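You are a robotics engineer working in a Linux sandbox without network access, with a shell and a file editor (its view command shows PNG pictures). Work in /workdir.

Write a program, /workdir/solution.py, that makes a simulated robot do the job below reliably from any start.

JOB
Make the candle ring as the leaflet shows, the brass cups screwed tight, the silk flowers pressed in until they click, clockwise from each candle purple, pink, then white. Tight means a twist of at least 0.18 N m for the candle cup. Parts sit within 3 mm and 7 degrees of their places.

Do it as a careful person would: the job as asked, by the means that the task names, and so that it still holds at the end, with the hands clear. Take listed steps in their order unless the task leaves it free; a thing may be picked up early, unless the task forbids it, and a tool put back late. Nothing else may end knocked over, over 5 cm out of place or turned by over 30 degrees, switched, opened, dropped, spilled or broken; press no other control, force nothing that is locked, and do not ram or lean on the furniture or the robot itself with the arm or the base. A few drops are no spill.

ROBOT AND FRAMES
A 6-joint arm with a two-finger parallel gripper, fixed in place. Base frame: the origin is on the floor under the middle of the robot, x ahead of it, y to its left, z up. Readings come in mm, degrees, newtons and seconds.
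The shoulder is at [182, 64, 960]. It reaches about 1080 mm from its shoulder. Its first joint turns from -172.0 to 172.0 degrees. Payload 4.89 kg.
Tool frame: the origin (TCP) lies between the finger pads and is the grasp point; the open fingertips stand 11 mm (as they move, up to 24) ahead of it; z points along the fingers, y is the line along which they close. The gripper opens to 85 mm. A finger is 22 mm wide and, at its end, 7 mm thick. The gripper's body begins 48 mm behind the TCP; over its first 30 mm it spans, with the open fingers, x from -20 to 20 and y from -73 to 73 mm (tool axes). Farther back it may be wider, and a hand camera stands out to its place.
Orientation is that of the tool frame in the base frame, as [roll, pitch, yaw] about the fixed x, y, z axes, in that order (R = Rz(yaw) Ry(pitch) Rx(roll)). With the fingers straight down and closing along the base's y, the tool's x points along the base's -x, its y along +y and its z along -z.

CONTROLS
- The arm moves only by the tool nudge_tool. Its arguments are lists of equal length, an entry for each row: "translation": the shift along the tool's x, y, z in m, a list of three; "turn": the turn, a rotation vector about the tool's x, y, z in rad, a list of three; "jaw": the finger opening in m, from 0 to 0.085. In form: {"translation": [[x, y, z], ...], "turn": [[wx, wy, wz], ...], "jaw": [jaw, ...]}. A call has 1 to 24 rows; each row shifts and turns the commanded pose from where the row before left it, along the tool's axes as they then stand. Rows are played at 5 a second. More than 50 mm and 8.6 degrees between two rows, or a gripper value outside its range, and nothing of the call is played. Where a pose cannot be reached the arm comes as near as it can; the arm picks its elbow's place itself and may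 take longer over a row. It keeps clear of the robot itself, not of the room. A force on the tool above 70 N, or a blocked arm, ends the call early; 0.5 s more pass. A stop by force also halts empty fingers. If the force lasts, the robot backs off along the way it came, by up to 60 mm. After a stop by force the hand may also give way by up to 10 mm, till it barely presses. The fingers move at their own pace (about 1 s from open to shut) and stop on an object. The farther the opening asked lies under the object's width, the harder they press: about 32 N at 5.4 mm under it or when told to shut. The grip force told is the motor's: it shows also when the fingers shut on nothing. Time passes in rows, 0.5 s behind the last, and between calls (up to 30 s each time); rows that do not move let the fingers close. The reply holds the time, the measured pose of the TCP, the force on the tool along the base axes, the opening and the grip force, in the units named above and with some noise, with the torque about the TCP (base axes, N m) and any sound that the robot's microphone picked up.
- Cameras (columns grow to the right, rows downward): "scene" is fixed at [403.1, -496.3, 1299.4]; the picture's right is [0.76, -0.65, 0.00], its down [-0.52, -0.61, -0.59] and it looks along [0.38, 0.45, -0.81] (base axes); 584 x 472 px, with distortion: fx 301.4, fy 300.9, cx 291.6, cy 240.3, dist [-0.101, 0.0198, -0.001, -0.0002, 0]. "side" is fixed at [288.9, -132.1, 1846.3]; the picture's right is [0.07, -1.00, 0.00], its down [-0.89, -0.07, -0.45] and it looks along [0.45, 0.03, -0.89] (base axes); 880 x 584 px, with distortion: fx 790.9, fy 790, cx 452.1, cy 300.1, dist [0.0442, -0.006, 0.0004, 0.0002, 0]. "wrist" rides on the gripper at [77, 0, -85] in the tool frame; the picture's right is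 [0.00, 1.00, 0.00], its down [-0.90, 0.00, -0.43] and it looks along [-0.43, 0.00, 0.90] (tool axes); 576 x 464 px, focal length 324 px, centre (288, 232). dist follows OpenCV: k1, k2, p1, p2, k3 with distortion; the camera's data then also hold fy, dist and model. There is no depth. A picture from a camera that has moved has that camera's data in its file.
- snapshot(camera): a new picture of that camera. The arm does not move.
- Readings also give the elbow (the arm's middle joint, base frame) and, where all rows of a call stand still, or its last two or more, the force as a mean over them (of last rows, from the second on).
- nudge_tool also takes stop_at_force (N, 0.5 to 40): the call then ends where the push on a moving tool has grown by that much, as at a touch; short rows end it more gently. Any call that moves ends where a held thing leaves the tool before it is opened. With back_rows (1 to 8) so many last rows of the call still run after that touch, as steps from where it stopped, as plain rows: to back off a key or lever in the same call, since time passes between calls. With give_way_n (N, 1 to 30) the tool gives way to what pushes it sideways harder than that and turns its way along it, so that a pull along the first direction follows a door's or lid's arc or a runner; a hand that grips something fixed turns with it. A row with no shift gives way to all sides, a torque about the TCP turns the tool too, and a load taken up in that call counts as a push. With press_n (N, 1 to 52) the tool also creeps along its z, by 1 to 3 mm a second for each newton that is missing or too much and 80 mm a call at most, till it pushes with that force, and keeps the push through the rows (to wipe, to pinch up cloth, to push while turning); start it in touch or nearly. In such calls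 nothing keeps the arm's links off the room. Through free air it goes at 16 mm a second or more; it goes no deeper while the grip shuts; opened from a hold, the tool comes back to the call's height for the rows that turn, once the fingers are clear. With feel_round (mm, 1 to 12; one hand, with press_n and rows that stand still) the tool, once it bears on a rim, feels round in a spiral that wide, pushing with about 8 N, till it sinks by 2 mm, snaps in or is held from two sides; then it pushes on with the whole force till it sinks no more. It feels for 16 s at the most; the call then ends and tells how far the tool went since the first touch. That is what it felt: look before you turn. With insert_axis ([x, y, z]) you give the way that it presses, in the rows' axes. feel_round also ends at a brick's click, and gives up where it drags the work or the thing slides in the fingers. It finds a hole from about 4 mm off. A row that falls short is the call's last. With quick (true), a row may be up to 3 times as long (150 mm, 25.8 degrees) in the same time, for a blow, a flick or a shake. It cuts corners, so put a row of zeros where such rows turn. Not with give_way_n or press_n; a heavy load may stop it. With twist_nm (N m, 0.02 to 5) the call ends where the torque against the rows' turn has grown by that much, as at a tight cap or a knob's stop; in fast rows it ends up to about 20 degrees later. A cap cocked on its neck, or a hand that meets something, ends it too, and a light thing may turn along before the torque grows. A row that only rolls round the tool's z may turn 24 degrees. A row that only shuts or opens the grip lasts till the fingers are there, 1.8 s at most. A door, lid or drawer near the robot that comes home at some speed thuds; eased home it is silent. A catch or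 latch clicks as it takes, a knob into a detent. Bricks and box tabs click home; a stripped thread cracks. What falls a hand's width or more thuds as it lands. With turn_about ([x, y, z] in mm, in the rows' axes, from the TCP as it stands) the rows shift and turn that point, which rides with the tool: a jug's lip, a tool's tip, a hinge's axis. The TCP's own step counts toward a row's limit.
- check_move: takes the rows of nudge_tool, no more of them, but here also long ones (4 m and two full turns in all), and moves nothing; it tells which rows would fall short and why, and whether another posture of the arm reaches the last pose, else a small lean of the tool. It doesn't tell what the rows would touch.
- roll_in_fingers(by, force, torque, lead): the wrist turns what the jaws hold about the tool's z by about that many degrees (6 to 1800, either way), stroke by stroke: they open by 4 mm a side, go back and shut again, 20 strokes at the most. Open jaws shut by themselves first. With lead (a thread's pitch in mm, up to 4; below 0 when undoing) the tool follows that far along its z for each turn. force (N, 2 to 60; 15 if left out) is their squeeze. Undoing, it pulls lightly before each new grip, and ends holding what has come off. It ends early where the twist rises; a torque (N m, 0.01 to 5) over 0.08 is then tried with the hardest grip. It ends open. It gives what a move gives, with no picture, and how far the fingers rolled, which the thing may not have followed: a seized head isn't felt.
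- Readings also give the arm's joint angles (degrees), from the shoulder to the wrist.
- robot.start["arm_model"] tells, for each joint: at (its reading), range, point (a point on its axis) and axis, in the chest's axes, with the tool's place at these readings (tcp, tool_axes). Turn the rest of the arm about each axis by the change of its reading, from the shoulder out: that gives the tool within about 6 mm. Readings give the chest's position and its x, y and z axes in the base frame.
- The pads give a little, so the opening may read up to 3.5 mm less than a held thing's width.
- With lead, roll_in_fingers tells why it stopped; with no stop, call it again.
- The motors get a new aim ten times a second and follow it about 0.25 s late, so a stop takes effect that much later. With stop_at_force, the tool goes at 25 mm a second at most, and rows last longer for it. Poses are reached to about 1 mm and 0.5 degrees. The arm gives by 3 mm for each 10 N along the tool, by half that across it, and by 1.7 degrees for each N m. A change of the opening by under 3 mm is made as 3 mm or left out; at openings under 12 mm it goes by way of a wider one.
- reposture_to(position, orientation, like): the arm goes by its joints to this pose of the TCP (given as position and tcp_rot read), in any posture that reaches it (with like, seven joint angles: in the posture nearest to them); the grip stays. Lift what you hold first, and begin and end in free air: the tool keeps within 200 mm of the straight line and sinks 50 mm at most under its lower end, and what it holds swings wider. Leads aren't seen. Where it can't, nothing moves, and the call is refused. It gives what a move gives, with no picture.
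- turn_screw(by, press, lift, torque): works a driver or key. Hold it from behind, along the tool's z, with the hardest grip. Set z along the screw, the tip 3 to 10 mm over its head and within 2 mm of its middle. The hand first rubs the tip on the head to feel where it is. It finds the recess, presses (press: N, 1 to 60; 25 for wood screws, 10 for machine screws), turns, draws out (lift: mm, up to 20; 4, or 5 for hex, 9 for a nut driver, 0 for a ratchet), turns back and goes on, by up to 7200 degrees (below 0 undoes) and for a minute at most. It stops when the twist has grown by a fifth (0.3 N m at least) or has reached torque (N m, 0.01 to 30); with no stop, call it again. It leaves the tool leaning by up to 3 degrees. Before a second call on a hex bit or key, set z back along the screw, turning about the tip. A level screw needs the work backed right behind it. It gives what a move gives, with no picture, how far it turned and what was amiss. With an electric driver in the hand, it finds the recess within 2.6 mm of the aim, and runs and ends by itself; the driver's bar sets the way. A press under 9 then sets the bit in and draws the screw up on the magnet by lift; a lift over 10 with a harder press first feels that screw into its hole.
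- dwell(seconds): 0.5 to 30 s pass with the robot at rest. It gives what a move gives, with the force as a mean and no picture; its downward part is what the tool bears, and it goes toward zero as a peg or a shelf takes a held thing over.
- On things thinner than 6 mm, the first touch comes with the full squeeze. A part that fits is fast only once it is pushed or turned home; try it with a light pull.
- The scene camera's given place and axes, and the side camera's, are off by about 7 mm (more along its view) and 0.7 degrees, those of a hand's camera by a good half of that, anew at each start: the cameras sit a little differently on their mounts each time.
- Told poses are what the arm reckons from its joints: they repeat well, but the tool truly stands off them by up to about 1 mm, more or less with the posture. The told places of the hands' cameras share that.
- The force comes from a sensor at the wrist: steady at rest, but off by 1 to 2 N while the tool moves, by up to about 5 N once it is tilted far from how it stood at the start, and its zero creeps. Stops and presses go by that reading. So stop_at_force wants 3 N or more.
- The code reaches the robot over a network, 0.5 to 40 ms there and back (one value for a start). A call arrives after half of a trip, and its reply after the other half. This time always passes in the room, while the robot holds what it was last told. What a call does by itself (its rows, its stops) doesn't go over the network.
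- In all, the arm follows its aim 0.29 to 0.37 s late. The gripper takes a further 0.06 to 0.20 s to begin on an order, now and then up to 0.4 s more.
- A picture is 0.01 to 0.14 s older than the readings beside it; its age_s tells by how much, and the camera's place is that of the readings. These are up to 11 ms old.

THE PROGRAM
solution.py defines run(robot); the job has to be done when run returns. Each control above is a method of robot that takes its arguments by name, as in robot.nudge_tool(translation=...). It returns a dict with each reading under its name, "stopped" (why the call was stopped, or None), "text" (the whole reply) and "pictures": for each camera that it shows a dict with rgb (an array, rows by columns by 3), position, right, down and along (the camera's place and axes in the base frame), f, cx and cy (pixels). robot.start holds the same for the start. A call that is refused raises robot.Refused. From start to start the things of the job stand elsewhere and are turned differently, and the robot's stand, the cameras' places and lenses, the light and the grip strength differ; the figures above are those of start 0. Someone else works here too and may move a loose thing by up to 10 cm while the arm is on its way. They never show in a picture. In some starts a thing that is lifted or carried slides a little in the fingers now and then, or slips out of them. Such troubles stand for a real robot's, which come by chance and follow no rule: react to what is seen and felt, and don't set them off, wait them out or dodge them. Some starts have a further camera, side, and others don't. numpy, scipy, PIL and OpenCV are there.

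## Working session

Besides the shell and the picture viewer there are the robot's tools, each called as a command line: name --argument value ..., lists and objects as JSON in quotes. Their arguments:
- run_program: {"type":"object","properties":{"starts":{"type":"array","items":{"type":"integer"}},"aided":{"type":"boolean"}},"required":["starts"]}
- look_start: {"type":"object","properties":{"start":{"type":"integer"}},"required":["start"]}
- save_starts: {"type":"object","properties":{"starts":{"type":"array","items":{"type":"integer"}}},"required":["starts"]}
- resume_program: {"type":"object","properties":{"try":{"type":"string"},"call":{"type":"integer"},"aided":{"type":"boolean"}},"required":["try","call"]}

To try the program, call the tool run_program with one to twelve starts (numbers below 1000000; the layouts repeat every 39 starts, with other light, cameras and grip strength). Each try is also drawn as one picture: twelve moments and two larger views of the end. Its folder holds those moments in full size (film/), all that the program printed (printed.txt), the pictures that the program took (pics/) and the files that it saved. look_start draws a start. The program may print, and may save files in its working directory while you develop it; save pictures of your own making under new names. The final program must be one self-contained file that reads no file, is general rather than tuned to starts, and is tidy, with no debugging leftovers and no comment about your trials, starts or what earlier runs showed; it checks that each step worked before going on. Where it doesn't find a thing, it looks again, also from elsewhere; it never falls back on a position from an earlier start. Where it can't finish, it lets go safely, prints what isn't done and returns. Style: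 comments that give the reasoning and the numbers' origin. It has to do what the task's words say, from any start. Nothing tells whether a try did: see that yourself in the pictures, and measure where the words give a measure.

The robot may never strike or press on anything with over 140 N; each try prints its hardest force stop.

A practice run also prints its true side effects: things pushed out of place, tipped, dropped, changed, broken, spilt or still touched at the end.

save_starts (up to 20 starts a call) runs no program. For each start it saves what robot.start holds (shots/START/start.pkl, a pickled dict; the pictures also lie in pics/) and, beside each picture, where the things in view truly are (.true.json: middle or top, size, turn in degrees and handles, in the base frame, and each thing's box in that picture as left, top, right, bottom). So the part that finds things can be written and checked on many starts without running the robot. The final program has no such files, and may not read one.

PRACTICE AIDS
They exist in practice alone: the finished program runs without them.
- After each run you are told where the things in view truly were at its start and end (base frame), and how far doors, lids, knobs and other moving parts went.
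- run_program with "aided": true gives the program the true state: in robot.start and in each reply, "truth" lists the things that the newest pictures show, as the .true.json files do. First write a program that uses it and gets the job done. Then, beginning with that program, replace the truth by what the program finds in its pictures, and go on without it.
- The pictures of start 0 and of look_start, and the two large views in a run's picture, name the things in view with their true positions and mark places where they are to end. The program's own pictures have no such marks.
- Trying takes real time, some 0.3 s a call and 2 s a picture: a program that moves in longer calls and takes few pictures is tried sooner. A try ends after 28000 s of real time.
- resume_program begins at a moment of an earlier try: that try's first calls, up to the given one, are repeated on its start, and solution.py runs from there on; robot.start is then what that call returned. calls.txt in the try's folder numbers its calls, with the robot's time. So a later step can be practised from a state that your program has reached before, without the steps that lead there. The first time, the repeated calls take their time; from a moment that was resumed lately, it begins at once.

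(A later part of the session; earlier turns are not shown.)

```bash
cd /workdir && cat src/c_plan.py
```

```text
# ------------------------------------------------------------------- parts

# Every part is round about its axis, and made of convex pieces: each a material
# and a list of (height over the foot, radius).
STEM = [("green", [(0, 1.5), (1.5, 3), (14, 3)]), ("green", [(14, 6.2), (17, 6.2)])]
PIECES = {
    "collar": [("green", [(2, 33), (5, 33)]), ("green", [(0, 11), (12, 11)])],
    "cup": [("brass", [(0, 10), (12, 10)]), ("brass", [(12, 12.5), (14, 14), (36, 14)])],
    "candle": [("wax", [(0, 9.5), (4, 10.5), (108, 10.5), (120, 3)])],
    "pink": STEM + [("green", [(17, 3), (28, 5)]),
                    ("pink", [(28, 8), (35, 20), (44, 25.5), (52, 21), (61, 10)])],
    "purple": STEM + [("green", [(17, 5), (25, 8)]),
                      ("purple", [(25, 11), (29, 21), (33, 24), (38, 17), (42, 8)])],
    "white": STEM + [("green", [(17, 6), (27, 6.8), (37, 6.8)]),
                     ("white", [(35, 8), (37, 23), (47, 24), (59, 18), (69, 4)])],
}
FLOWERS = ("pink", "purple", "white")
# Height of a flower head's widest ring, where the fingers take it.
HEAD = {"pink": 42.0, "purple": 29.0, "white": 43.0}
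# Where a part's foot first meets its place, and where it ends, over the bench.
MOUTH = {"collar": STUD_TOP, "cup": STUD_TOP, "candle": 70.0, **dict.fromkeys(FLOWERS, SOCKET_TOP)}
SEAT = {"collar": MOSS_TOP, "cup": 34.0, "candle": 48.0,
        **dict.fromkeys(FLOWERS, SOCKET_TOP - PEG_LENGTH)}
# How far a part reaches down into its wooden holder.
SUNK = {"candle": STAND_TOP - 8.0, **dict.fromkeys(FLOWERS, PEG_LENGTH)}
# The tilts, other than upright, at which a part can come to rest.
REST_TILTS = {"collar": (), "cup": (90, 180), "candle": (90,), "pink": (60, 110),
              "purple": (50, 150), "white": (60, 140)}
# The heights and the radius of the patches of colour that give a loose part away.
PATCHES = {"collar": [((5,), 30)], "cup": [((15,), 15)], "candle": [((55, 80, 105), 12), ((10,), 12)],
           "pink": [((45,), 24)], "purple": [((32,), 22)], "white": [((55,), 22), ((25,), 22)]}

# The least share of a part's outline that a picture has to match: under half of the usual.
SURE = {"collar": 0.15, "cup": 0.25, "candle": 0.25, "pink": 0.25, "purple": 0.25, "white": 0.25}


class Part:
    """A part's kind and pose: the middle of its foot, and the axis from there to its top."""

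    def __init__(self, kind, foot, axis=UP):
        self.kind, self.foot, self.axis = kind, np.array(foot, float), unit(axis)
        self.outline = np.array([point for _, piece in PIECES[kind] for point in piece], float)
        self.length = self.outline[:, 0].max()

    def at(self, height):
        return self.foot + np.multiply.outer(height, self.axis)

    @property
    def middle(self):
        return self.at(HEAD.get(self.kind, self.length / 2))

    @property
    def tilt(self):
        return angle_between(self.axis, UP)

    def lowest(self):
        height, radius = self.outline.T
        return np.min(self.at(height)[:, 2] - radius * np.sin(np.radians(self.tilt)))

    def resting(self, spot, axis):
        """This part with the given axis, its middle over `spot`, just touching that level."""
        part = Part(self.kind, [0, 0, 0], axis)
        part.foot = np.asarray(spot) - np.r_[part.middle[:2], part.lowest()]
        return part

    def posts(self):
        """Upright cylinders that cover the part."""
        lean = np.sin(np.radians(self.tilt))
        height, radius = self.outline.T
        if lean < 0.2:
            widest = radius.argmax()
            rim = self.at(height[radius > 0.85 * radius[widest]])[:, 2].max() + 2
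            core = min(radius[widest], 11 if self.kind in ("collar", "candle") else 18)
            return [(*self.middle[:2], radius[widest], rim, 0),
                    (*self.middle[:2], core, self.at(height)[:, 2].max(), 0)]
        return [(*ball[:2], ball[3], ball[2] + ball[3], 0) for ball in self.balls()]

    def balls(self):
        """Balls along the axis that cover the part."""
        height, radius = self.outline.T
        steps = np.linspace(4, self.length - 8, max(2, int(self.length / 14)))
        sizes = [np.interp(np.linspace(s - 5, s + 5, 5), height, radius).max() for s in steps]
        return np.c_[self.at(steps), np.maximum(sizes, 5)]

    def moved(self, shift, swing=(0.0, 0.0)):
        """This part shifted, and turned about its middle by two angles square to its axis."""
        axis = unit(self.axis + np.radians(swing) @ np.array(square_to(self.axis)))
        height = (self.middle - self.foot) @ self.axis
        return Part(self.kind, self.middle + shift - height * axis, axis)

    def seen_from(self, p, axes):
        """This part in the frame of a tool pose."""
        return Part(self.kind, (self.foot - p) @ axes, self.axis @ axes)

    def carried_to(self, p, axes):
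        """Where this part, given in the tool frame, is at a tool pose."""
        return Part(self.kind, p + axes @ self.foot, axes @ self.axis)


def tilted(tilt, yaw):
    return np.sin(np.radians(tilt)) * heading(yaw) + np.cos(np.radians(tilt)) * UP


class Grasp:
    """A way to hold a part: the fingers close square to its axis, at a height over its foot.

    `slant` is the angle from the fingers' direction to the part's foot, positive towards
    the camera. The fingertips reach `depth` past the axis, which lies `aside` of their
    middle. An `endwise` grasp closes along the axis. `part` is the part in the tool frame.
    """

    def __init__(self, kind, height, width, slant, depth, gap, aside=0.0, endwise=False):
        self.width, self.opening = width, width + gap
        axis = heading(slant) if endwise else -tilted(slant, 0.0)
        self.part = Part(kind, [aside, 0, tip_reach(width) - depth] - height * axis, axis)


def both_ways(slants):
    return [sign * slant for slant in slants for sign in ((1, -1) if slant % 180 else (1,))]


def final_grasps(kind):
    """Grasps that bring a part to its place, the best first."""
    if kind in FLOWERS:
        # At a slant, so that the camera sees the peg under the head.
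        return [Grasp(kind, HEAD[kind], 52.5, slant, 11, 15) for slant in (30, 36, 42, 48, 54, 24)]
    if kind == "candle":
        return [Grasp(kind, 98, 21, slant, 8, 18) for slant in both_ways((0, 15, 30, 42, 54))]
    if kind == "cup":
        # Straight, since the wrist has to screw it on.
        return [Grasp(kind, 26, 28, 0, 10, 14)]
    # The hub stands 4 mm over the leaves; leaning fingers take it with their lowest corners.
    return [Grasp(kind, 8.6 + 0.04 * abs(slant), 22, slant, 0, 12, aside=8.5 * np.sign(slant))
            for slant in both_ways((0, 7, 14, 21, 28))]


def side_grasps(kind):
    """Grasps for moving or turning a part on the bench."""
    if kind == "cup":
        return ([Grasp(kind, 24, 28, slant, 5, 12) for slant in both_ways(range(0, 181, 6))]
                + [Grasp(kind, 18, 36, slant, 5, 14, endwise=True) for slant in (90, -90)])
    if kind == "collar":
        return final_grasps(kind)
    if kind == "candle":
        return [Grasp(kind, 70, 21, slant, 5, 14) for slant in both_ways(range(30, 131, 10))]
    grasps = [Grasp(kind, HEAD[kind], 52.5, slant, 8, 15) for slant in both_ways(range(0, 181, 10))]
    if kind == "white":
        # Its long calyx is easier to get at than a head that rests on the bench.
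        grasps += [Grasp(kind, 17, 12.5, slant, 5, 18) for slant in both_ways(range(90, 151, 6))]
    return grasps


def rest_axes(kind):
    """The ways in which a part can be set down on the bench so that it stays."""
    if kind == "collar":
        return [UP]
    # A flower lies on its peg and the rim of its head.
    tilt = 90 - np.degrees(np.arctan2(23, HEAD[kind])) if kind in FLOWERS else 90.0
    return [UP] * (kind == "cup") + [tilted(tilt, yaw) for yaw in range(0, 360, 30)]


# ---------------------------------------------------------------- planning

Stance = namedtuple("Stance", "room p axes")    # a tool pose and its clearance


class Planner:
    """Chooses grasps, places and viewpoints by reach and clearance."""

    SPINS = np.arange(0, 360, 7.5)
    BACK = 45.0      # the hand comes in from this far back along its fingers
    LIFT = 35.0      # and takes a part straight up by this much
    ENOUGH = 14.0    # more clearance than this earns little
    LEAST = 1.0

    def __init__(self, arm):
        self.arm, self.kinematics = arm, arm.kinematics

    def rate(self, p, axes, opening, obstacles):
        """Least clearance at poses, on the way in to them and on the way up; -inf out of reach."""
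        rating = np.full(len(p), -np.inf)
        z = axes[..., 2]
        stops = np.stack([p, p - z * self.BACK / 2, p - z * self.BACK, p + self.LIFT * UP], 1)
        q, ok = self.kinematics.joints(stops, np.repeat(axes[:, None], 4, 1))
        ok = ok.all(1) & (np.ptp(q[..., 5], axis=1) < 90) & (z[:, 2] < -0.4)
        if ok.any():
            rating[ok] = obstacles.room(self.kinematics, q[ok], opening).min(1)
        return rating

    def stance(self, held, part, opening, obstacles, like=None):
        """The best tool pose that has a held part (tool frame) at a part's pose.

        Only the turn about the part's axis is free; with `like` it is the one nearest
        to those tool axes.
        """
        own, target = (np.column_stack([*square_to(x.axis), x.axis]) for x in (held, part))
        axes = turn(part.axis, self.SPINS) @ target @ own.T
        if like is not None:
            alike = np.einsum("nij,ij->n", axes, like).argmax()
            axes = turn(part.axis, np.arange(-4, 4.1, 0.25)) @ axes[alike]
            axes = axes[[np.einsum("nij,ij->n", axes, like).argmax()]]
        p = part.foot - axes @ held.foot
        room = self.rate(p, axes, opening, obstacles)
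        # Among roomy poses prefer level fingers, an upright hand and little wrist travel.
        roll = self.kinematics.joints(p, axes)[0][:, 5]
        merit = (np.minimum(room, self.ENOUGH) + 0.1 * np.minimum(room, 40)
                 - 8 * np.abs(axes[:, 2, 1]) - 2 * axes[:, 2, 2]
                 - 0.004 * np.abs(roll - self.arm.q[5]))
        k = np.argmax(merit)
        return Stance(room[k], p[k], axes[k])

    def direct(self, part, target, obstacles):
        """(clearance, grasp) of the best grasp that takes a part and brings it to its place."""
        best = (-np.inf, None)
        for grasp in final_grasps(part.kind):
            room = self.stance(grasp.part, part, grasp.opening, obstacles).room
            if room > best[0]:
                room = min(room, self.stance(grasp.part, target, grasp.opening, obstacles).room)
            # A grasp farther down the list has to be clearly roomier.
            if room > best[0] + 2 or room >= self.LEAST > best[0]:
                best = (room, grasp)
            if best[0] >= self.ENOUGH / 2:
                break
        return best

    def regrasp(self, part, target, stations, obstacles):
        """(grasp, resting pose) from which a part can go to its place, or else gets nearer to that."""
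        grasps = side_grasps(part.kind)
        rests = [part.resting(spot, axis) for spot in stations for axis in rest_axes(part.kind)]

        def room(grasp, pose):
            return self.stance(grasp.part, pose, grasp.opening, obstacles).room

        def usable(pairs):
            return sorted((pair for pair in pairs if pair[0] >= self.LEAST), key=lambda pair: -pair[0])

        def best_move(takes, goals):
            best, best_merit = None, -np.inf
            for onward, rest in goals:
                for take, grasp in takes:
                    if min(onward, self.ENOUGH) + 2 * min(take, self.ENOUGH) <= best_merit + 1:
                        break
                    put = self.stance(grasp.part, rest, grasp.opening, obstacles)
                    merit = (min(onward, self.ENOUGH) + 2 * min(take, put.room, self.ENOUGH)
                             - 20 * abs(put.axes[2, 1]))
                    if put.room >= self.LEAST and merit > best_merit:
                        best, best_merit = (grasp, rest), merit
            return best

        takes = usable((room(grasp, part), grasp) for grasp in grasps)
        goals = usable((self.direct(rest, target, obstacles)[0], rest) for rest in rests)
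        move = best_move(takes, goals)
        if move is None and goals:
            # Two moves: first to a pose from which one more leads to one of the best goals.
            seconds = usable((max(room(grasp, rest) for _, rest in goals[:6]), grasp) for grasp in grasps)
            move = best_move(takes, usable(
                (max([min(put, room(grasp, rest)) for put, grasp in seconds], default=0), rest)
                for rest in rests))
        if move is None:
            raise Trouble("no room to take the %s" % part.kind)
        return move

    def viewpoint(self, target, eye, line, distance, obstacles, slope, yaws=None, unlike=()):
        """A tool pose whose camera, at `eye`, has a target along `line` (both in the tool frame).

        It looks down at about `slope` from the vertical, past the obstacles, and from
        another side than the directions in `unlike`.
        """
        yaws = np.arange(0, 360, 15) if yaws is None else yaws
        yaw, lean, far = (grid.ravel() for grid in np.meshgrid(
            yaws, np.arange(-55, 46, 5), distance * np.array([1, 1.25, 1.6])))
        axes = tool_axes(yaw, lean)
        sight = axes @ line
        p = target - axes @ eye - far[:, None] * sight
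        q, ok = self.kinematics.joints(p, axes)
        ok &= np.abs(angle_between(sight, -UP) - slope) < 26
        if not ok.any():
            raise Trouble("no viewpoint within reach")
        p, axes, sight, q, far = p[ok], axes[ok], sight[ok], q[ok], far[ok]
        room = obstacles.room(self.kinematics, q, self.arm.jaw, self.arm.load)
        beam = target - np.arange(25, 150, 12)[:, None] * sight[:, None]
        merit = (5 * np.minimum(room, 25) + 1.5 * np.minimum(obstacles.gaps(beam, 0).min(1), 25)
                 - np.abs(angle_between(sight, -UP) - slope) - 50 * far / distance
                 - 0.06 * np.abs(q - self.arm.q).max(1))
        for other in unlike:
            merit += 1.5 * np.minimum(angle_between(sight, other), 50)
        k = np.argmax(merit)
        if room[k] < 10:
            raise Trouble("no free viewpoint")
        return p[k], axes[k]
```

```bash
cd /workdir && cat src/d_see.py
```

```text
# ---------------------------------------------------------------- pictures

def ramp(value, zero, one):
    return np.clip((value - zero) / (one - zero), 0, 1)


def blur(image, sigma):
    return cv2.GaussianBlur(image, (0, 0), sigma)


def disc(radius):
    return cv2.getStructuringElement(cv2.MORPH_ELLIPSE, (2 * radius + 1, 2 * radius + 1))


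def fill_hull(canvas, points, value):
    """Fill the convex hull of picture points, to an eighth of a pixel."""
    fixed = np.clip(points * 8, -3e4, 3e4).round().astype(np.int32)
    cv2.fillConvexPoly(canvas, cv2.convexHull(fixed), value, cv2.LINE_8, 3)


class Camera:
    """The wrist camera's lens, its mount in the tool frame, and its white balance."""

    def __init__(self, picture, p, axes):
        self.focal = np.array([picture["f"], picture.get("fy") or picture["f"]])
        self.centre = np.array([picture["cx"], picture["cy"]], float)
        self.place = axes.T @ (np.array(picture["position"]) - p)
        told = np.column_stack([picture["right"], picture["down"], picture["along"]])
        self.frame = Rotation.from_matrix(axes.T @ told).as_matrix()
        self.grey = np.ones(3)

    @property
    def sight(self):
        """The line, in the tool frame, through the middle of what the fingers leave free."""
        return self.frame @ unit([0, -0.13, 1])


class View:
    """A wrist picture with the tool's pose, and how likely each pixel shows each material."""

    def __init__(self, camera, rgb, p, axes, opening):
        self.camera, self.rgb, self.p, self.axes, self.opening = camera, rgb, p, axes, opening
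        self.shape = rgb.shape[:2]

    @property
    def eye(self):
        return self.p + self.axes @ self.camera.place

    def project(self, points):
        local = (points - self.eye) @ (self.axes @ self.camera.frame)
        return self.camera.centre + self.camera.focal * local[..., :2] / np.maximum(local[..., 2:], 5)

    def ray(self, pixels):
        flat = (np.asarray(pixels, float) - self.camera.centre) / self.camera.focal
        local = np.concatenate([flat, np.ones_like(flat[..., :1])], -1)
        return unit(local @ (self.axes @ self.camera.frame).T)

    def on_level(self, pixels, z):
        ray = self.ray(pixels)
        return self.eye + ray * (z - self.eye[2]) / np.minimum(ray[..., 2:], -0.05)

    def sample(self, image, points):
        """An image's values at a grid of points in space; zero outside the picture."""
        pixels = self.project(points).astype(np.float32)
        return cv2.remap(image, pixels[..., 0], pixels[..., 1], cv2.INTER_LINEAR)

    def shows(self, spot, radius):
        return self.sample(self.clear, level_grid(spot, radius, radius)).min() > 0.9

    def shows_part(self, part):
        """Whether a part's main colour lies all along where its axis should be."""
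        material, piece = PIECES[part.kind][-1]
        points = part.at(np.linspace(piece[0][0] + 8, part.length - 5, 12))[None]
        return self.sample(self.maps[material], points).mean() > 0.6

    @cached_property
    def clear(self):
        """One where the gripper does not hide the scene."""
        half, tip = self.opening / 2, tip_reach(self.opening)
        finger = [(11.8, half - 0.5, half + 8, tip + 1), (12, half - 0.5, half + 14, tip - 20),
                  (14, half - 0.5, half + 20, tip - 38)]
        links = [(15, half - 0.5, half + 20, tip - 32), (20, half - 1, half + 27, tip - 50),
                 (20, half - 6, 66, -58)]
        clear = np.ones(self.shape, np.float32)
        for side in (1, -1):
            for body in (finger, links):
                corners = [(sx * x, side * y, z) for x, *ys, z in body for y in ys for sx in (1, -1)]
                fill_hull(clear, self.project(self.p + np.array(corners) @ self.axes.T), 0.0)
        return clear

    @cached_property
    def maps(self):
        """Likelihoods from two log colour ratios, which exposure and shade hardly change.

        With the bench as grey, (red, yellow) measure about: leaves (-0.22, 0.3 to 0.7),
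        brass (0.25, 1.0), wood (0.19, 0.39), wax (0.04, 0.12), pink (0.35, 0.17), purple
        (0.55, -0.12), white petals (0, 0.05 to 0.14); texture tells these from wax.
        """
        r, g, b = np.moveaxis(np.log(blur(self.rgb / self.camera.grey, 0.8) + 6), -1, 0)
        red, yellow = r - g, (r + g) / 2 - b
        hue = np.degrees(np.arctan2(yellow, red))
        strength = np.hypot(red, yellow)
        # Petals show both ridges and creases, which a shadow or an edge does not.
        light = (r + g) / 2
        ridges, creases = (blur(cv2.morphologyEx(light, kind, disc(4)), 2.5)
                           for kind in (cv2.MORPH_TOPHAT, cv2.MORPH_BLACKHAT))
        rough = np.minimum(ridges, creases)
        olive = ramp(blur(yellow - red, 1.2), 0.022, 0.045) * ramp(red, 0.11, 0.07) * ramp(red, -0.13, -0.05)
        maps = {
            "green": ramp(red, -0.05, -0.13),
            "brass": ramp(yellow, 0.48, 0.64) * ramp(red, 0.0, 0.08) * ramp(hue + 25 * yellow, 66, 74),
            "wood": ramp(strength, 0.24, 0.34) * ramp(strength, 0.66, 0.54)
                    * ramp(np.abs(hue - 64), 14, 8),
            "wax": ramp(yellow, 0.05, 0.09) * ramp(yellow, 0.3, 0.2)
                   * ramp(np.abs(hue - 72), 30, 18),
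            "pink": ramp(red, 0.11, 0.19) * ramp(np.abs(hue - 26), 26, 18),
            "purple": ramp(red, 0.12, 0.24) * ramp(hue, 8, 0),
            "white": cv2.morphologyEx(ramp(rough, 0.008, 0.018) * olive, cv2.MORPH_OPEN, disc(2)),
        }
        return {name: (image * self.clear).astype(np.float32) for name, image in maps.items()}


def level_grid(centre, half, step):
    """A level square grid of points about a centre; rows run along x, columns along y."""
    half = np.broadcast_to(half, 2)
    x, y = (np.arange(-h, h + step / 2, step) for h in half)
    return centre + np.stack(np.broadcast_arrays(x[:, None], y[None, :], 0.0), -1)


def hollowness(view, grid, radius):
    """How much darker than its surround a round spot is, at each point of a level grid."""
    cells = radius / norm(grid[0, 1] - grid[0, 0])
    light = view.sample(view.rgb[..., 1].astype(np.float32), grid)
    around = blur(light, cells)
    in_sight = blur(view.sample(view.clear, grid), cells) > 0.97
    return (around - blur(light, cells / 2)) / (around + 3) * in_sight


def dark_dot(view, guess, within, radius=3.3):
    """The middle of a dark round hole in a level face near a guess, or None."""
    grid = level_grid(guess, within + 3 * radius, 0.25)
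    depth = hollowness(view, grid, radius)
    peak = np.unravel_index(np.argmax(depth * (norm(grid - guess) < within)), depth.shape)
    round_it = depth[peak[0] - 2:peak[0] + 3, peak[1] - 2:peak[1] + 3]
    if depth[peak] < 0.1 or round_it.max() > depth[peak] or round_it.min() <= 0:
        return None
    return grid[peak]


def triangulate(eyes, rays):
    """The point nearest to some lines of sight."""
    across = np.eye(3) - rays[:, :, None] * rays[:, None, :]
    return np.linalg.solve(across.sum(0), np.einsum("nij,nj->i", across, eyes))


# -------------------------------------------------------------------- ring

def spot_ring(view):
    """The ring's middle on the bench, roughly, from its outline's size; None if not seen whole."""
    green = cv2.morphologyEx((view.maps["green"] > 0.5).astype(np.uint8), cv2.MORPH_OPEN, disc(4))
    outlines, family = cv2.findContours(green, cv2.RETR_CCOMP, cv2.CHAIN_APPROX_NONE)
    holes = [k for k in range(len(outlines)) if family[0, k, 3] >= 0]
    if not holes:
        return None
    hole = max(holes, key=lambda k: cv2.contourArea(outlines[k]))
    # Lay both edges on a level 1 m under the camera; the known size then gives the true one.
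    inner, outer = (view.on_level(outlines[k][:, 0], view.eye[2] - 1000)
                    for k in (hole, family[0, hole, 3]))
    middle = inner.mean(0)
    inner, outer = (np.median(norm(edge - middle)) for edge in (inner, outer))
    if not 0.28 < inner / outer < 0.5 or outer < 170:
        return None
    return view.eye + (middle - view.eye) * (RING_RADIUS + RING_HALF_WIDTH) / outer - 12 * UP


class Ring:
    """The ring's pose, and what has been fitted to its twelve places, counted clockwise."""

    DOT = SOCKET_TOP - 0.5    # the height at which a socket's hole looks darkest

    def __init__(self, centre):
        self.centre, self.yaw = np.array(centre, float), 0.0
        self.fitted = {place: [] for place in range(12)}

    def place(self, number, height=0.0):
        return self.centre + RING_RADIUS * heading(self.yaw - 30.0 * number) + height * UP

    def open_sockets(self):
        return [k for k in range(12) if k % 4 and not self.fitted[k]]

    def seated(self, kind, number):
        return Part(kind, self.place(number, SEAT[kind]))

    def parts(self):
        return [self.seated(kind, k) for k, kinds in self.fitted.items() for kind in kinds]

    def shows(self, kind, spot):
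        """Whether the ring itself, or a part fitted to it, has a kind's colour at a spot."""
        if kind == "collar":
            return abs(norm((spot - self.centre)[:2]) - RING_RADIUS) < RING_HALF_WIDTH
        own = [k for k, kinds in self.fitted.items() if kind in kinds]
        reach = 45.0 if kind == "candle" else 24.0
        return any(norm((spot - self.place(k))[:2]) < reach for k in own)

    def find(self, view):
        """Coarse pose from one picture: the green band gives the middle, brass the studs."""
        grid = level_grid(self.centre + 12 * UP, 330, 2.0)
        seen = view.sample(view.clear, grid)
        green = view.sample(view.maps["green"], grid) - 0.5 * seen
        out = norm(level_grid(np.zeros(3), 180, 2.0)) - RING_RADIUS
        band = np.where(np.abs(out) < RING_HALF_WIDTH, 1.0, -1.0 * (out < RING_HALF_WIDTH + 14))
        match = cv2.filter2D(green, -1, band.astype(np.float32), borderType=cv2.BORDER_CONSTANT)
        peak = np.unravel_index(match.argmax(), match.shape)
        if match[peak] < 0.15 * np.abs(band).sum():
            raise Trouble("the ring is not in sight")
        self.centre[:2] = grid[peak][:2]

        # Then try all turns and shifts of up to 16 mm for brass on the studs and open holes.
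        def evidence(place):
            if place % 4:
                dots = hollowness(view, level_grid(self.centre + self.DOT * UP, 140, 1.0), 3.3)
                return blur(cv2.dilate(np.clip(dots, 0, 0.25), disc(1)), 1.0) * 4
            height, size = (54.0, 9.0) if "cup" in self.fitted[place] else (37.0, 3.0)
            grid = level_grid(self.centre + height * UP, 140, 1.0)
            return 2 * blur(view.sample(view.maps["brass"], grid), size)

        sockets = evidence(1)
        marks = {k: sockets if k % 4 else evidence(k) for k in [0, 4, 8] + self.open_sockets()}
        yaws = self.yaw + np.arange(-60, 60, 0.5)
        votes = np.zeros((len(yaws), 33, 33))
        for place, image in marks.items():
            corners = (RING_RADIUS * heading(yaws - 30 * place)[:, :2] + 124).round().astype(int)
            votes += [image[i:i + 33, j:j + 33] for i, j in corners]
        best = np.unravel_index(votes.argmax(), votes.shape)
        if votes[best] < 1.5:
            raise Trouble("the ring's studs are not in sight")
        self.yaw = yaws[best[0]]
        self.centre[:2] += np.array(best[1:]) - 16.0

    def follow(self, view):
        """Find the ring anew, in case it has been moved."""
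        before = self.centre.copy(), self.yaw
        try:
            self.find(view)
            if self.track(view, 0) is None:
                raise Trouble("the ring's places are not in sight")
        except Trouble:
            self.centre, self.yaw = before
            raise

    def dots(self, view, within):
        found = {k: dark_dot(view, self.place(k, self.DOT), within) for k in self.open_sockets()}
        return {k: dot for k, dot in found.items() if dot is not None}

    def shift_onto(self, marks):
        """Move the pose onto measured places; returns those that agree with it."""
        before = np.r_[self.centre[:2], self.yaw]

        def misses(pose):
            self.centre[:2], self.yaw = pose[:2], pose[2]
            off = [(self.place(k) - mark)[:2] for k, mark in marks.items()]
            return np.r_[np.ravel(off), 0.3 * (pose[2] - before[2])]

        off = misses(least_squares(misses, before, loss="soft_l1", f_scale=0.4).x)
        return [k for k, miss in zip(marks, off[:-1].reshape(-1, 2)) if norm(miss) < 1.5]

    def track(self, view, wanted):
        """Trim the pose by the open holes and the cups in a picture; a place's spot, or None."""
        marks = self.dots(view, 5.0)
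        expected = [k for k in self.open_sockets() if view.shows(self.place(k, self.DOT), 8)]
        cups = [k for k, kinds in self.fitted.items() if "cup" in kinds]
        if len(expected) < 4:
            model = Silhouette("cup", [view])
            for k in cups:
                cup = self.seated("cup", k)
                if view.shows(cup.middle, 14):
                    expected.append(k)
                    cup = model.climb(lambda x: cup.moved([*x, 0]), (0, 0), (2, 2))[1]
                    if model.match(cup)[0] > 0.3:
                        marks[k] = cup.foot
        before = self.centre.copy(), self.yaw
        good = self.shift_onto(marks) if marks else []
        if len(good) < max(1, 0.45 * len(expected)):
            self.centre, self.yaw = before
            return None
        return np.r_[marks[wanted][:2], self.centre[2]] if wanted in good else self.place(wanted)


def calibrate(camera, ring, views):
    """Fit the camera's mount and the ring's pose to the socket holes seen from all sides."""
    sightings = []
    for view in views:
        ring.find(view)
        sightings += [(view, k, view.project(dot)) for k, dot in ring.dots(view, 5.5).items()]
    if len(sightings) < 5 * len(views):
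        raise Trouble("too few of the ring's sockets were seen")
    place, frame = camera.place, camera.frame

    def misses(x):
        camera.place = place + x[:3]
        camera.frame = frame @ Rotation.from_rotvec(x[3:6], degrees=True).as_matrix()
        ring.centre[:2], ring.yaw = x[6:8], x[8]
        off = [view.project(ring.place(k, ring.DOT)) - pixel for view, k, pixel in sightings]
        # Holes are read to 0.3 px; the mount is told to some 4 mm and 0.4 degrees.
        return np.r_[np.ravel(off) / 0.3, x[:3] / 4, x[3:6] / 0.4]

    fit = least_squares(misses, np.r_[np.zeros(6), ring.centre[:2], ring.yaw], loss="soft_l1")
    if np.median(np.abs(misses(fit.x))) > 3:
        raise Trouble("the camera's pictures of the ring do not agree")
```

```bash
cd /workdir && cat src/e_find.py
```

```text
# ------------------------------------------------------------ finding parts

class Silhouette:
    """Scores poses of one kind of part by how its drawn outline matches some pictures.

    A pixel inside the outline counts for the pose if it shows the piece's material and
    against it if not. The same material in a band just outside counts against it too,
    so that nothing fits into a larger thing of its colour.
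    """

    BAND = 3.0
    STEM_WEIGHT = 3.0    # a stem is small but tells which way its flower points

    def __init__(self, kind, views, hidden_below=-np.inf):
        self.kind, self.views, self.hidden_below = kind, views, hidden_below
        materials = list(dict.fromkeys(material for material, _ in PIECES[kind]))
        weights = [self.STEM_WEIGHT, 1.0] if kind in FLOWERS else [1.0]
        # A collar's leaves fill little of its outline. Things that may stand in front of
        # the part count neither way.
        fill = 0.3 if kind == "collar" else 0.5
        screens = {"wax", *FLOWERS, *["wood"] * (kind in ("collar", "cup"))} - set(materials)
        if kind in ("white", "candle"):
            screens -= {"white", "wax"}    # the two are too alike to screen each other
        # Layer 0 is empty; each material then has one layer for its band and one for its inside.
        self.layers, self.open = [], []
        for view in views:
            unscreened = view.clear - sum(view.maps[name] for name in screens)
            self.open.append(np.max([unscreened] + [view.maps[name] for name in materials], 0))
            layers = [0 * view.clear]
            for material, weight in zip(materials, weights):
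                shown = view.maps[material]
                inside = (shown - fill * self.open[-1]) / (1 - fill)
                layers += [-weight * shown, weight * inside]
            self.layers.append(layers)
        self.worth = np.r_[0, np.ravel([(0, weight) for weight in weights])]
        circle = heading(np.arange(0, 360, 22.5))
        self.shapes = []    # layer, points in the part's frame
        for grow in (self.BAND, 0.0):
            for material, piece in PIECES[kind]:
                height, radius = np.array(piece, float).T
                height[[0, -1]] += -grow, grow
                points = (radius + grow)[:, None, None] * 1.01 * circle + height[:, None, None] * UP
                self.shapes.append((2 * materials.index(material) + 1 + (grow == 0),
                                    points.reshape(-1, 3)))
        self.points = np.vstack([points for _, points in self.shapes])
        self.cuts = np.cumsum([len(points) for _, points in self.shapes])[:-1]

    def draw(self, part, view):
        """The layers' numbers in a window of the picture, and that window."""
        points = part.foot + self.points @ np.array([*square_to(part.axis), part.axis])
        points[:, 2] = np.maximum(points[:, 2], self.hidden_below)
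        pixels = view.project(points)
        low = np.clip(np.floor(pixels.min(0)), 0, view.shape[::-1]).astype(int)
        high = np.clip(np.ceil(pixels.max(0)) + 1, 0, view.shape[::-1]).astype(int)
        canvas = np.zeros(np.maximum(high - low, 0)[::-1], np.uint8)
        if canvas.size:
            shapes = list(zip([layer for layer, _ in self.shapes], np.split(pixels - low, self.cuts)))
            count = len(shapes) // 2
            nearest_last = 1 if (view.eye - part.middle) @ part.axis > 0 else -1
            for layer, hull in shapes[:count] + shapes[count:][::nearest_last]:
                fill_hull(canvas, hull, layer)
        return canvas, np.s_[low[1]:high[1], low[0]:high[0]]

    def score(self, part):
        total = 0.0
        for view, layers in zip(self.views, self.layers):
            canvas, window = self.draw(part, view)
            for layer in range(1, len(layers) if canvas.size else 0):
                total += layers[layer][window][canvas == layer].sum()
        return total

    def match(self, part):
        """The score as a share of the best possible, for each picture."""
        shares = []
        for view, layers, unscreened in zip(self.views, self.layers, self.open):
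            canvas, window = self.draw(part, view)
            got = sum(layers[layer][window][canvas == layer].sum() for layer in range(len(layers)))
            worth = self.worth[canvas]
            shares.append(got / max((worth * unscreened[window]).sum(), 0.4 * worth.sum(), 30))
        return np.array(shares)

    def climb(self, pose, start, steps, halvings=4, cost=lambda x: 0.0):
        """Pattern search over the numbers that `pose` turns into a part; (score, part)."""
        x, steps = np.array(start, float), np.diag(np.array(steps, float))
        best = self.score(pose(x)) - cost(x)
        for _ in range(halvings):
            for _ in range(12):
                before = best
                for step in steps:
                    for trial in (x + step, x - step):
                        score = self.score(pose(trial)) - cost(trial)
                        if score > best:
                            x, best = trial, score
                            break
                if best == before:
                    break
            steps = steps / 2
        return best, pose(x)


class Bench:
    """What stands on the bench: the loose parts, their wooden holders and the leaflet."""

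    def __init__(self, ring):
        self.ring = ring
        self.parts, self.holders, self.leaflet = [], [], None
        self.duds = []    # spots where a closer look did not bear out a find
        # Points known to lie over the bench.
        self.extent = (ring.centre + 155 * heading(np.arange(0, 360, 30)))[:, :2]

    @property
    def level(self):
        return self.ring.centre[2]

    def floor(self, spot):
        """The height of what a part at a spot rests on, and whether that is a holder."""
        for centre, yaw, half, top in self.holders:
            if np.all(np.abs((spot - centre) @ turn(UP, yaw))[:2] < half - 6):
                return top, True
        on_moss = abs(norm((spot - self.ring.centre)[:2]) - RING_RADIUS) < RING_HALF_WIDTH - 10
        return self.level + MOSS_TOP * on_moss, False

    def obstacles(self, without=None):
        """The shapes to keep clear of, one loose part left out."""
        shapes, ring = Obstacles(self.level), self.ring
        shapes.posts += [(*ring.centre[:2], RING_HALF_WIDTH + 2, self.level + MOSS_TOP + 6, RING_RADIUS)]
        shapes.posts += [(*ring.place(k)[:2], 8, self.level + STUD_TOP, 0) for k in range(12)]
        for part in self.parts + ring.parts():
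            if part is not without:
                shapes.posts += part.posts()
        shapes.blocks += self.holders
        if self.leaflet is not None:
            shapes.solids.append(self.leaflet)
        # What lies beyond the work is not mapped: keep low things and walls at bay there.
        for way in (heading(0), heading(90), heading(-90)):
            end = (self.extent @ way[:2]).max()
            shapes.solids.append(np.array([np.r_[-way, -end - 130], np.r_[UP, self.level + 200]]))
            shapes.solids.append(np.array([np.r_[-way, -end - (220 if way[0] > 0.5 else 330)]]))
        return shapes

    def stations(self, obstacles, near, count=4):
        """Roomy spots on the bench, well inside the area where things were seen to stand."""
        grid = level_grid(self.ring.centre, (300, 620), 15).reshape(-1, 3)
        outline = cv2.convexHull(self.extent.astype(np.float32))
        inside = np.array([cv2.pointPolygonTest(outline, (x, y), True) for x, y, _ in grid])
        free = np.minimum(obstacles.gaps(grid, 0), inside + 25)
        out = norm(grid[:, :2])
        merit = (np.minimum(free, 85) - 0.25 * np.maximum(np.abs(out - 690) - 110, 0)
                 - 0.02 * norm(grid - near))
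        merit[free < 40] = -np.inf
        spots = []
        while len(spots) < count and np.isfinite(merit.max()):
            spots.append(grid[merit.argmax()])
            merit[norm(grid - spots[-1]) < 70] = -np.inf
        return spots

    def fit(self, kind, spot, views, halvings=4):
        """The resting pose near a spot that best matches the pictures; (matches, part)."""
        floor, in_holder = self.floor(spot)
        model = Silhouette(kind, views, floor)
        blank = Part(kind, spot)
        sunk = SUNK.get(kind, 0.0) * in_holder

        def standing(x):
            return Part(kind, [x[0], x[1], floor - sunk])

        def leaning(x):
            return blank.resting([x[0], x[1], floor], tilted(x[3] if len(x) > 3 else tilt, x[2]))

        fits = [model.climb(standing, spot[:2], (4, 4), halvings)]
        for tilt in REST_TILTS[kind]:
            starts = [np.r_[spot[:2], yaw] for yaw in range(0, 360 if tilt < 180 else 1, 20)]
            starts.sort(key=lambda x: -model.score(leaning(x)))
            # A cup's two ends look alike until it is well centred, so try it both ways round.
            for start in [starts[0]] + [starts[0] + [0, 0, 180]] * (kind == "cup" and tilt < 180):
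                if kind in FLOWERS:
                    score, part = model.climb(leaning, np.r_[start, tilt], (4, 4, 12, 10), halvings)
                else:
                    score, part = model.climb(leaning, start, (4, 4, 12), halvings)
                if kind not in FLOWERS or part.tilt > 40:
                    # Seen from its head, a lying flower is much like a standing one.
                    fits.append((score - (0.07 if kind in FLOWERS else 0.02) * abs(score), part))
        score, part = max(fits, key=lambda fit: fit[0])
        if halvings > 2 and kind != "collar" and (part.tilt > 0 or model.match(part).min() < 0.35):
            # It may lean on something; close pictures from two sides can tell.
            free_score, free = model.climb(lambda x: part.moved(x[:3], x[3:]), np.zeros(5),
                                           (3, 3, 3, 8, 8), halvings)
            if free_score > score + 0.15 * abs(score):
                part = free
        return model.match(part), part

    def recentre(self, part, views):
        """A part shifted over its support to match the pictures; (matches, part)."""
        model = Silhouette(part.kind, views, self.floor(part.middle)[0])
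        part = model.climb(lambda x: part.moved([*x, 0]), (0, 0), (2, 2))[1]
        if part.kind == "collar":
            dots = [dark_dot(view, part.at(part.length - 0.5), 6) for view in views]
            dots = [dot for dot in dots if dot is not None]
            if dots:
                part.foot[:2] = np.mean(dots, 0)[:2]
        return model.match(part), part

    def in_sight(self, views, grid):
        """For each picture, where on a grid the fingers and the leaflet leave the view free."""
        sights = [view.sample(view.clear, grid) for view in views]
        if self.leaflet is not None:
            front, sides = self.leaflet[0], self.leaflet[1:]
            behind = grid @ front[:3] - front[3]
            for view, sight in zip(views, sights):
                ahead = view.eye @ front[:3] - front[3]
                cross = view.eye + (grid - view.eye) * (ahead / (ahead - np.minimum(behind, 0)))[..., None]
                sight *= (behind > 0) | ((cross @ sides[:, :3].T - sides[:, 3]).max(-1) > -8)
        return sights

    def spots(self, kind, views, centre, half):
        """Where patches of a kind's colour and size show in all pictures, the clearest first."""
        step = 2.5
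        material = PIECES[kind][-1][0]
        found = []
        for heights, radius in PATCHES[kind]:
            shown = []
            for height in heights:
                grid = level_grid(np.r_[centre[:2], self.level + height], half, step)
                sights = self.in_sight(views, grid)
                maps = [view.sample(view.maps[material], grid) for view in views]
                shown.append(sum(a * b for a, b in zip(maps, sights)) / (sum(sights) + 0.2))
            shown = np.min(shown, 0).astype(np.float32)
            patch = blur(shown, 0.6 * radius / step) - blur(shown, 1.5 * radius / step)
            peaks = (patch == cv2.dilate(patch, disc(int(24 / step)))) & (patch > 0.1)
            found += zip(patch[peaks], grid[peaks])
        spots = []
        for _, spot in sorted(found, key=lambda pair: -pair[0]):
            if all(norm((spot - other)[:2]) > 20 for other in spots):
                spots.append(spot)
        return spots

    def best_views(self, views, spot, count=3):
        """The nearest pictures that show the surroundings of a spot."""
        grid = level_grid(spot, 25, 12.5)
        clear = [view for view, sight in zip(views, self.in_sight(views, grid)) if sight.mean() > 0.9]
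        return sorted(clear, key=lambda view: norm(view.eye - spot))[:count]

    def find_holders(self, views):
        step = 2.5
        self.holders = []
        for top, areas in ((BOARD_TOP, (2.5e4, 7e4)), (STAND_TOP, (6e3, 2e4))):
            grid = level_grid(self.ring.centre + [60, 0, top], (340, 700), step)
            wood, bare = 0.0, 0.0
            for view, sight in zip(views, self.in_sight(views, grid)):
                covered = sum(view.maps[name] for name in ("wax",) + FLOWERS)
                wood = wood + view.sample(view.maps["wood"], grid) * sight
                bare = bare + view.sample(np.clip(1 - covered - view.maps["wood"], 0, 1), grid) * sight
            mask = cv2.morphologyEx((wood > 2 * bare + 0.3).astype(np.uint8), cv2.MORPH_OPEN, disc(2))
            mask = cv2.morphologyEx(mask, cv2.MORPH_CLOSE, disc(3))
            for outline in cv2.findContours(mask, cv2.RETR_EXTERNAL, cv2.CHAIN_APPROX_NONE)[0]:
                points = grid[outline[:, 0, 1], outline[:, 0, 0], :2].astype(np.float32)
                centre, size, yaw = cv2.minAreaRect(points)
                if areas[0] < size[0] * size[1] < areas[1]:
                    self.holders.append((np.r_[centre, 0], yaw, np.array(size) / 2 + 1,
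                                         self.level + top))

    def find_leaflet(self, views):
        """Triangulate print that several pictures show, and box in the sheet that it lies on."""
        sift = cv2.SIFT_create(contrastThreshold=0.02)
        marks = [sift.detectAndCompute(cv2.cvtColor(view.rgb, cv2.COLOR_RGB2GRAY),
                                       (view.clear > 0).astype(np.uint8)) for view in views]
        points = []
        for i, j in combinations(range(len(views)), 2):
            eyes = np.array([views[i].eye, views[j].eye])
            if not 60 < norm(eyes[0] - eyes[1]) < 330 or not (marks[i][0] and marks[j][0]):
                continue
            for pair in cv2.BFMatcher(crossCheck=True).match(marks[i][1], marks[j][1]):
                rays = np.array([views[i].ray(marks[i][0][pair.queryIdx].pt),
                                 views[j].ray(marks[j][0][pair.trainIdx].pt)])
                if angle_between(*rays) > 8:
                    point = triangulate(eyes, rays)
                    if angle_between(point - eyes, rays).max() < 0.2:
                        points.append(point)
        points = np.reshape(points, (-1, 3))
        offset = points - self.ring.centre
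        points = points[(offset[:, 0] > 100) & (offset[:, 2] > 15) & (norm(offset) < 700)]
        if len(points) < 25:
            return
        trios = points[np.random.default_rng(0).integers(len(points), size=(600, 3))]
        normals = unit(np.cross(trios[:, 1] - trios[:, 0], trios[:, 2] - trios[:, 0]))
        near = np.abs(np.einsum("nk,nmk->nm", normals, points - trios[:, :1])) < 3
        upright = (np.abs(normals[:, 2]) < 0.8) & (norm(normals) > 0.5)
        sheet = points[near[np.argmax(near.sum(1) * upright)]]
        if len(sheet) < 25:
            return
        middle = sheet.mean(0)
        normal = np.linalg.svd(sheet - middle, full_matrices=False)[2][2]
        normal *= np.sign((views[0].eye - middle) @ normal)
        along = unit(np.cross(UP, normal))
        sheet = sheet[np.abs((sheet - middle) @ along) < 230]
        # The print stops some 20 mm short of the sheet's edges.
        self.leaflet = np.array([np.r_[normal, normal @ middle + 2]] + [
            np.r_[way, (sheet @ way).max() + 24] for way in (along, -along, UP)])

    def may_lie_at(self, kind, spot):
        """False for spots in or behind the leaflet, and where the ring has the kind's colour."""
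        if self.leaflet is not None and np.max(self.leaflet[:, :3] @ spot - self.leaflet[:, 3]) < 8:
            return False
        return not self.ring.shows(kind, spot)

    def survey(self, views, missing):
        """Find the holders and as many loose parts as are still missing; true if all were found."""
        self.find_holders(views)
        found = []
        for kind, count in missing.items():
            # Beyond this the arm does not reach.
            spots = self.spots(kind, views, self.ring.centre + [30, 0, 0], (310, 660)) if count else []
            for spot in [spot for spot in spots if self.may_lie_at(kind, spot)][:count + 4]:
                chosen = self.best_views(views, spot)
                if chosen:
                    matches, part = self.fit(kind, spot, chosen, halvings=2)
                    doubts = sum(norm(part.middle - dud) < 25 for dud in self.duds)
                    if matches.mean() > SURE[kind] and self.may_lie_at(kind, part.middle):
                        found.append((matches.mean() - 0.15 * doubts, part))
        self.parts, wanted = [], dict(missing)
        for _, part in sorted(found, key=lambda pair: -pair[0]):
            if wanted[part.kind] and all(norm(part.middle - other.middle) > 24 for other in self.parts):
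                self.parts.append(part)
                wanted[part.kind] -= 1
        corners = [centre + turn(UP, yaw) @ [sx * half[0], sy * half[1], 0]
                   for centre, yaw, half, _ in self.holders for sx in (1, -1) for sy in (1, -1)]
        self.extent = np.vstack([self.extent] + [spot[:2] for spot in corners]
                                + [part.middle[:2] for part in self.parts])
        return not any(wanted.values()) and len(self.holders) >= 2 and self.leaflet is not None
```

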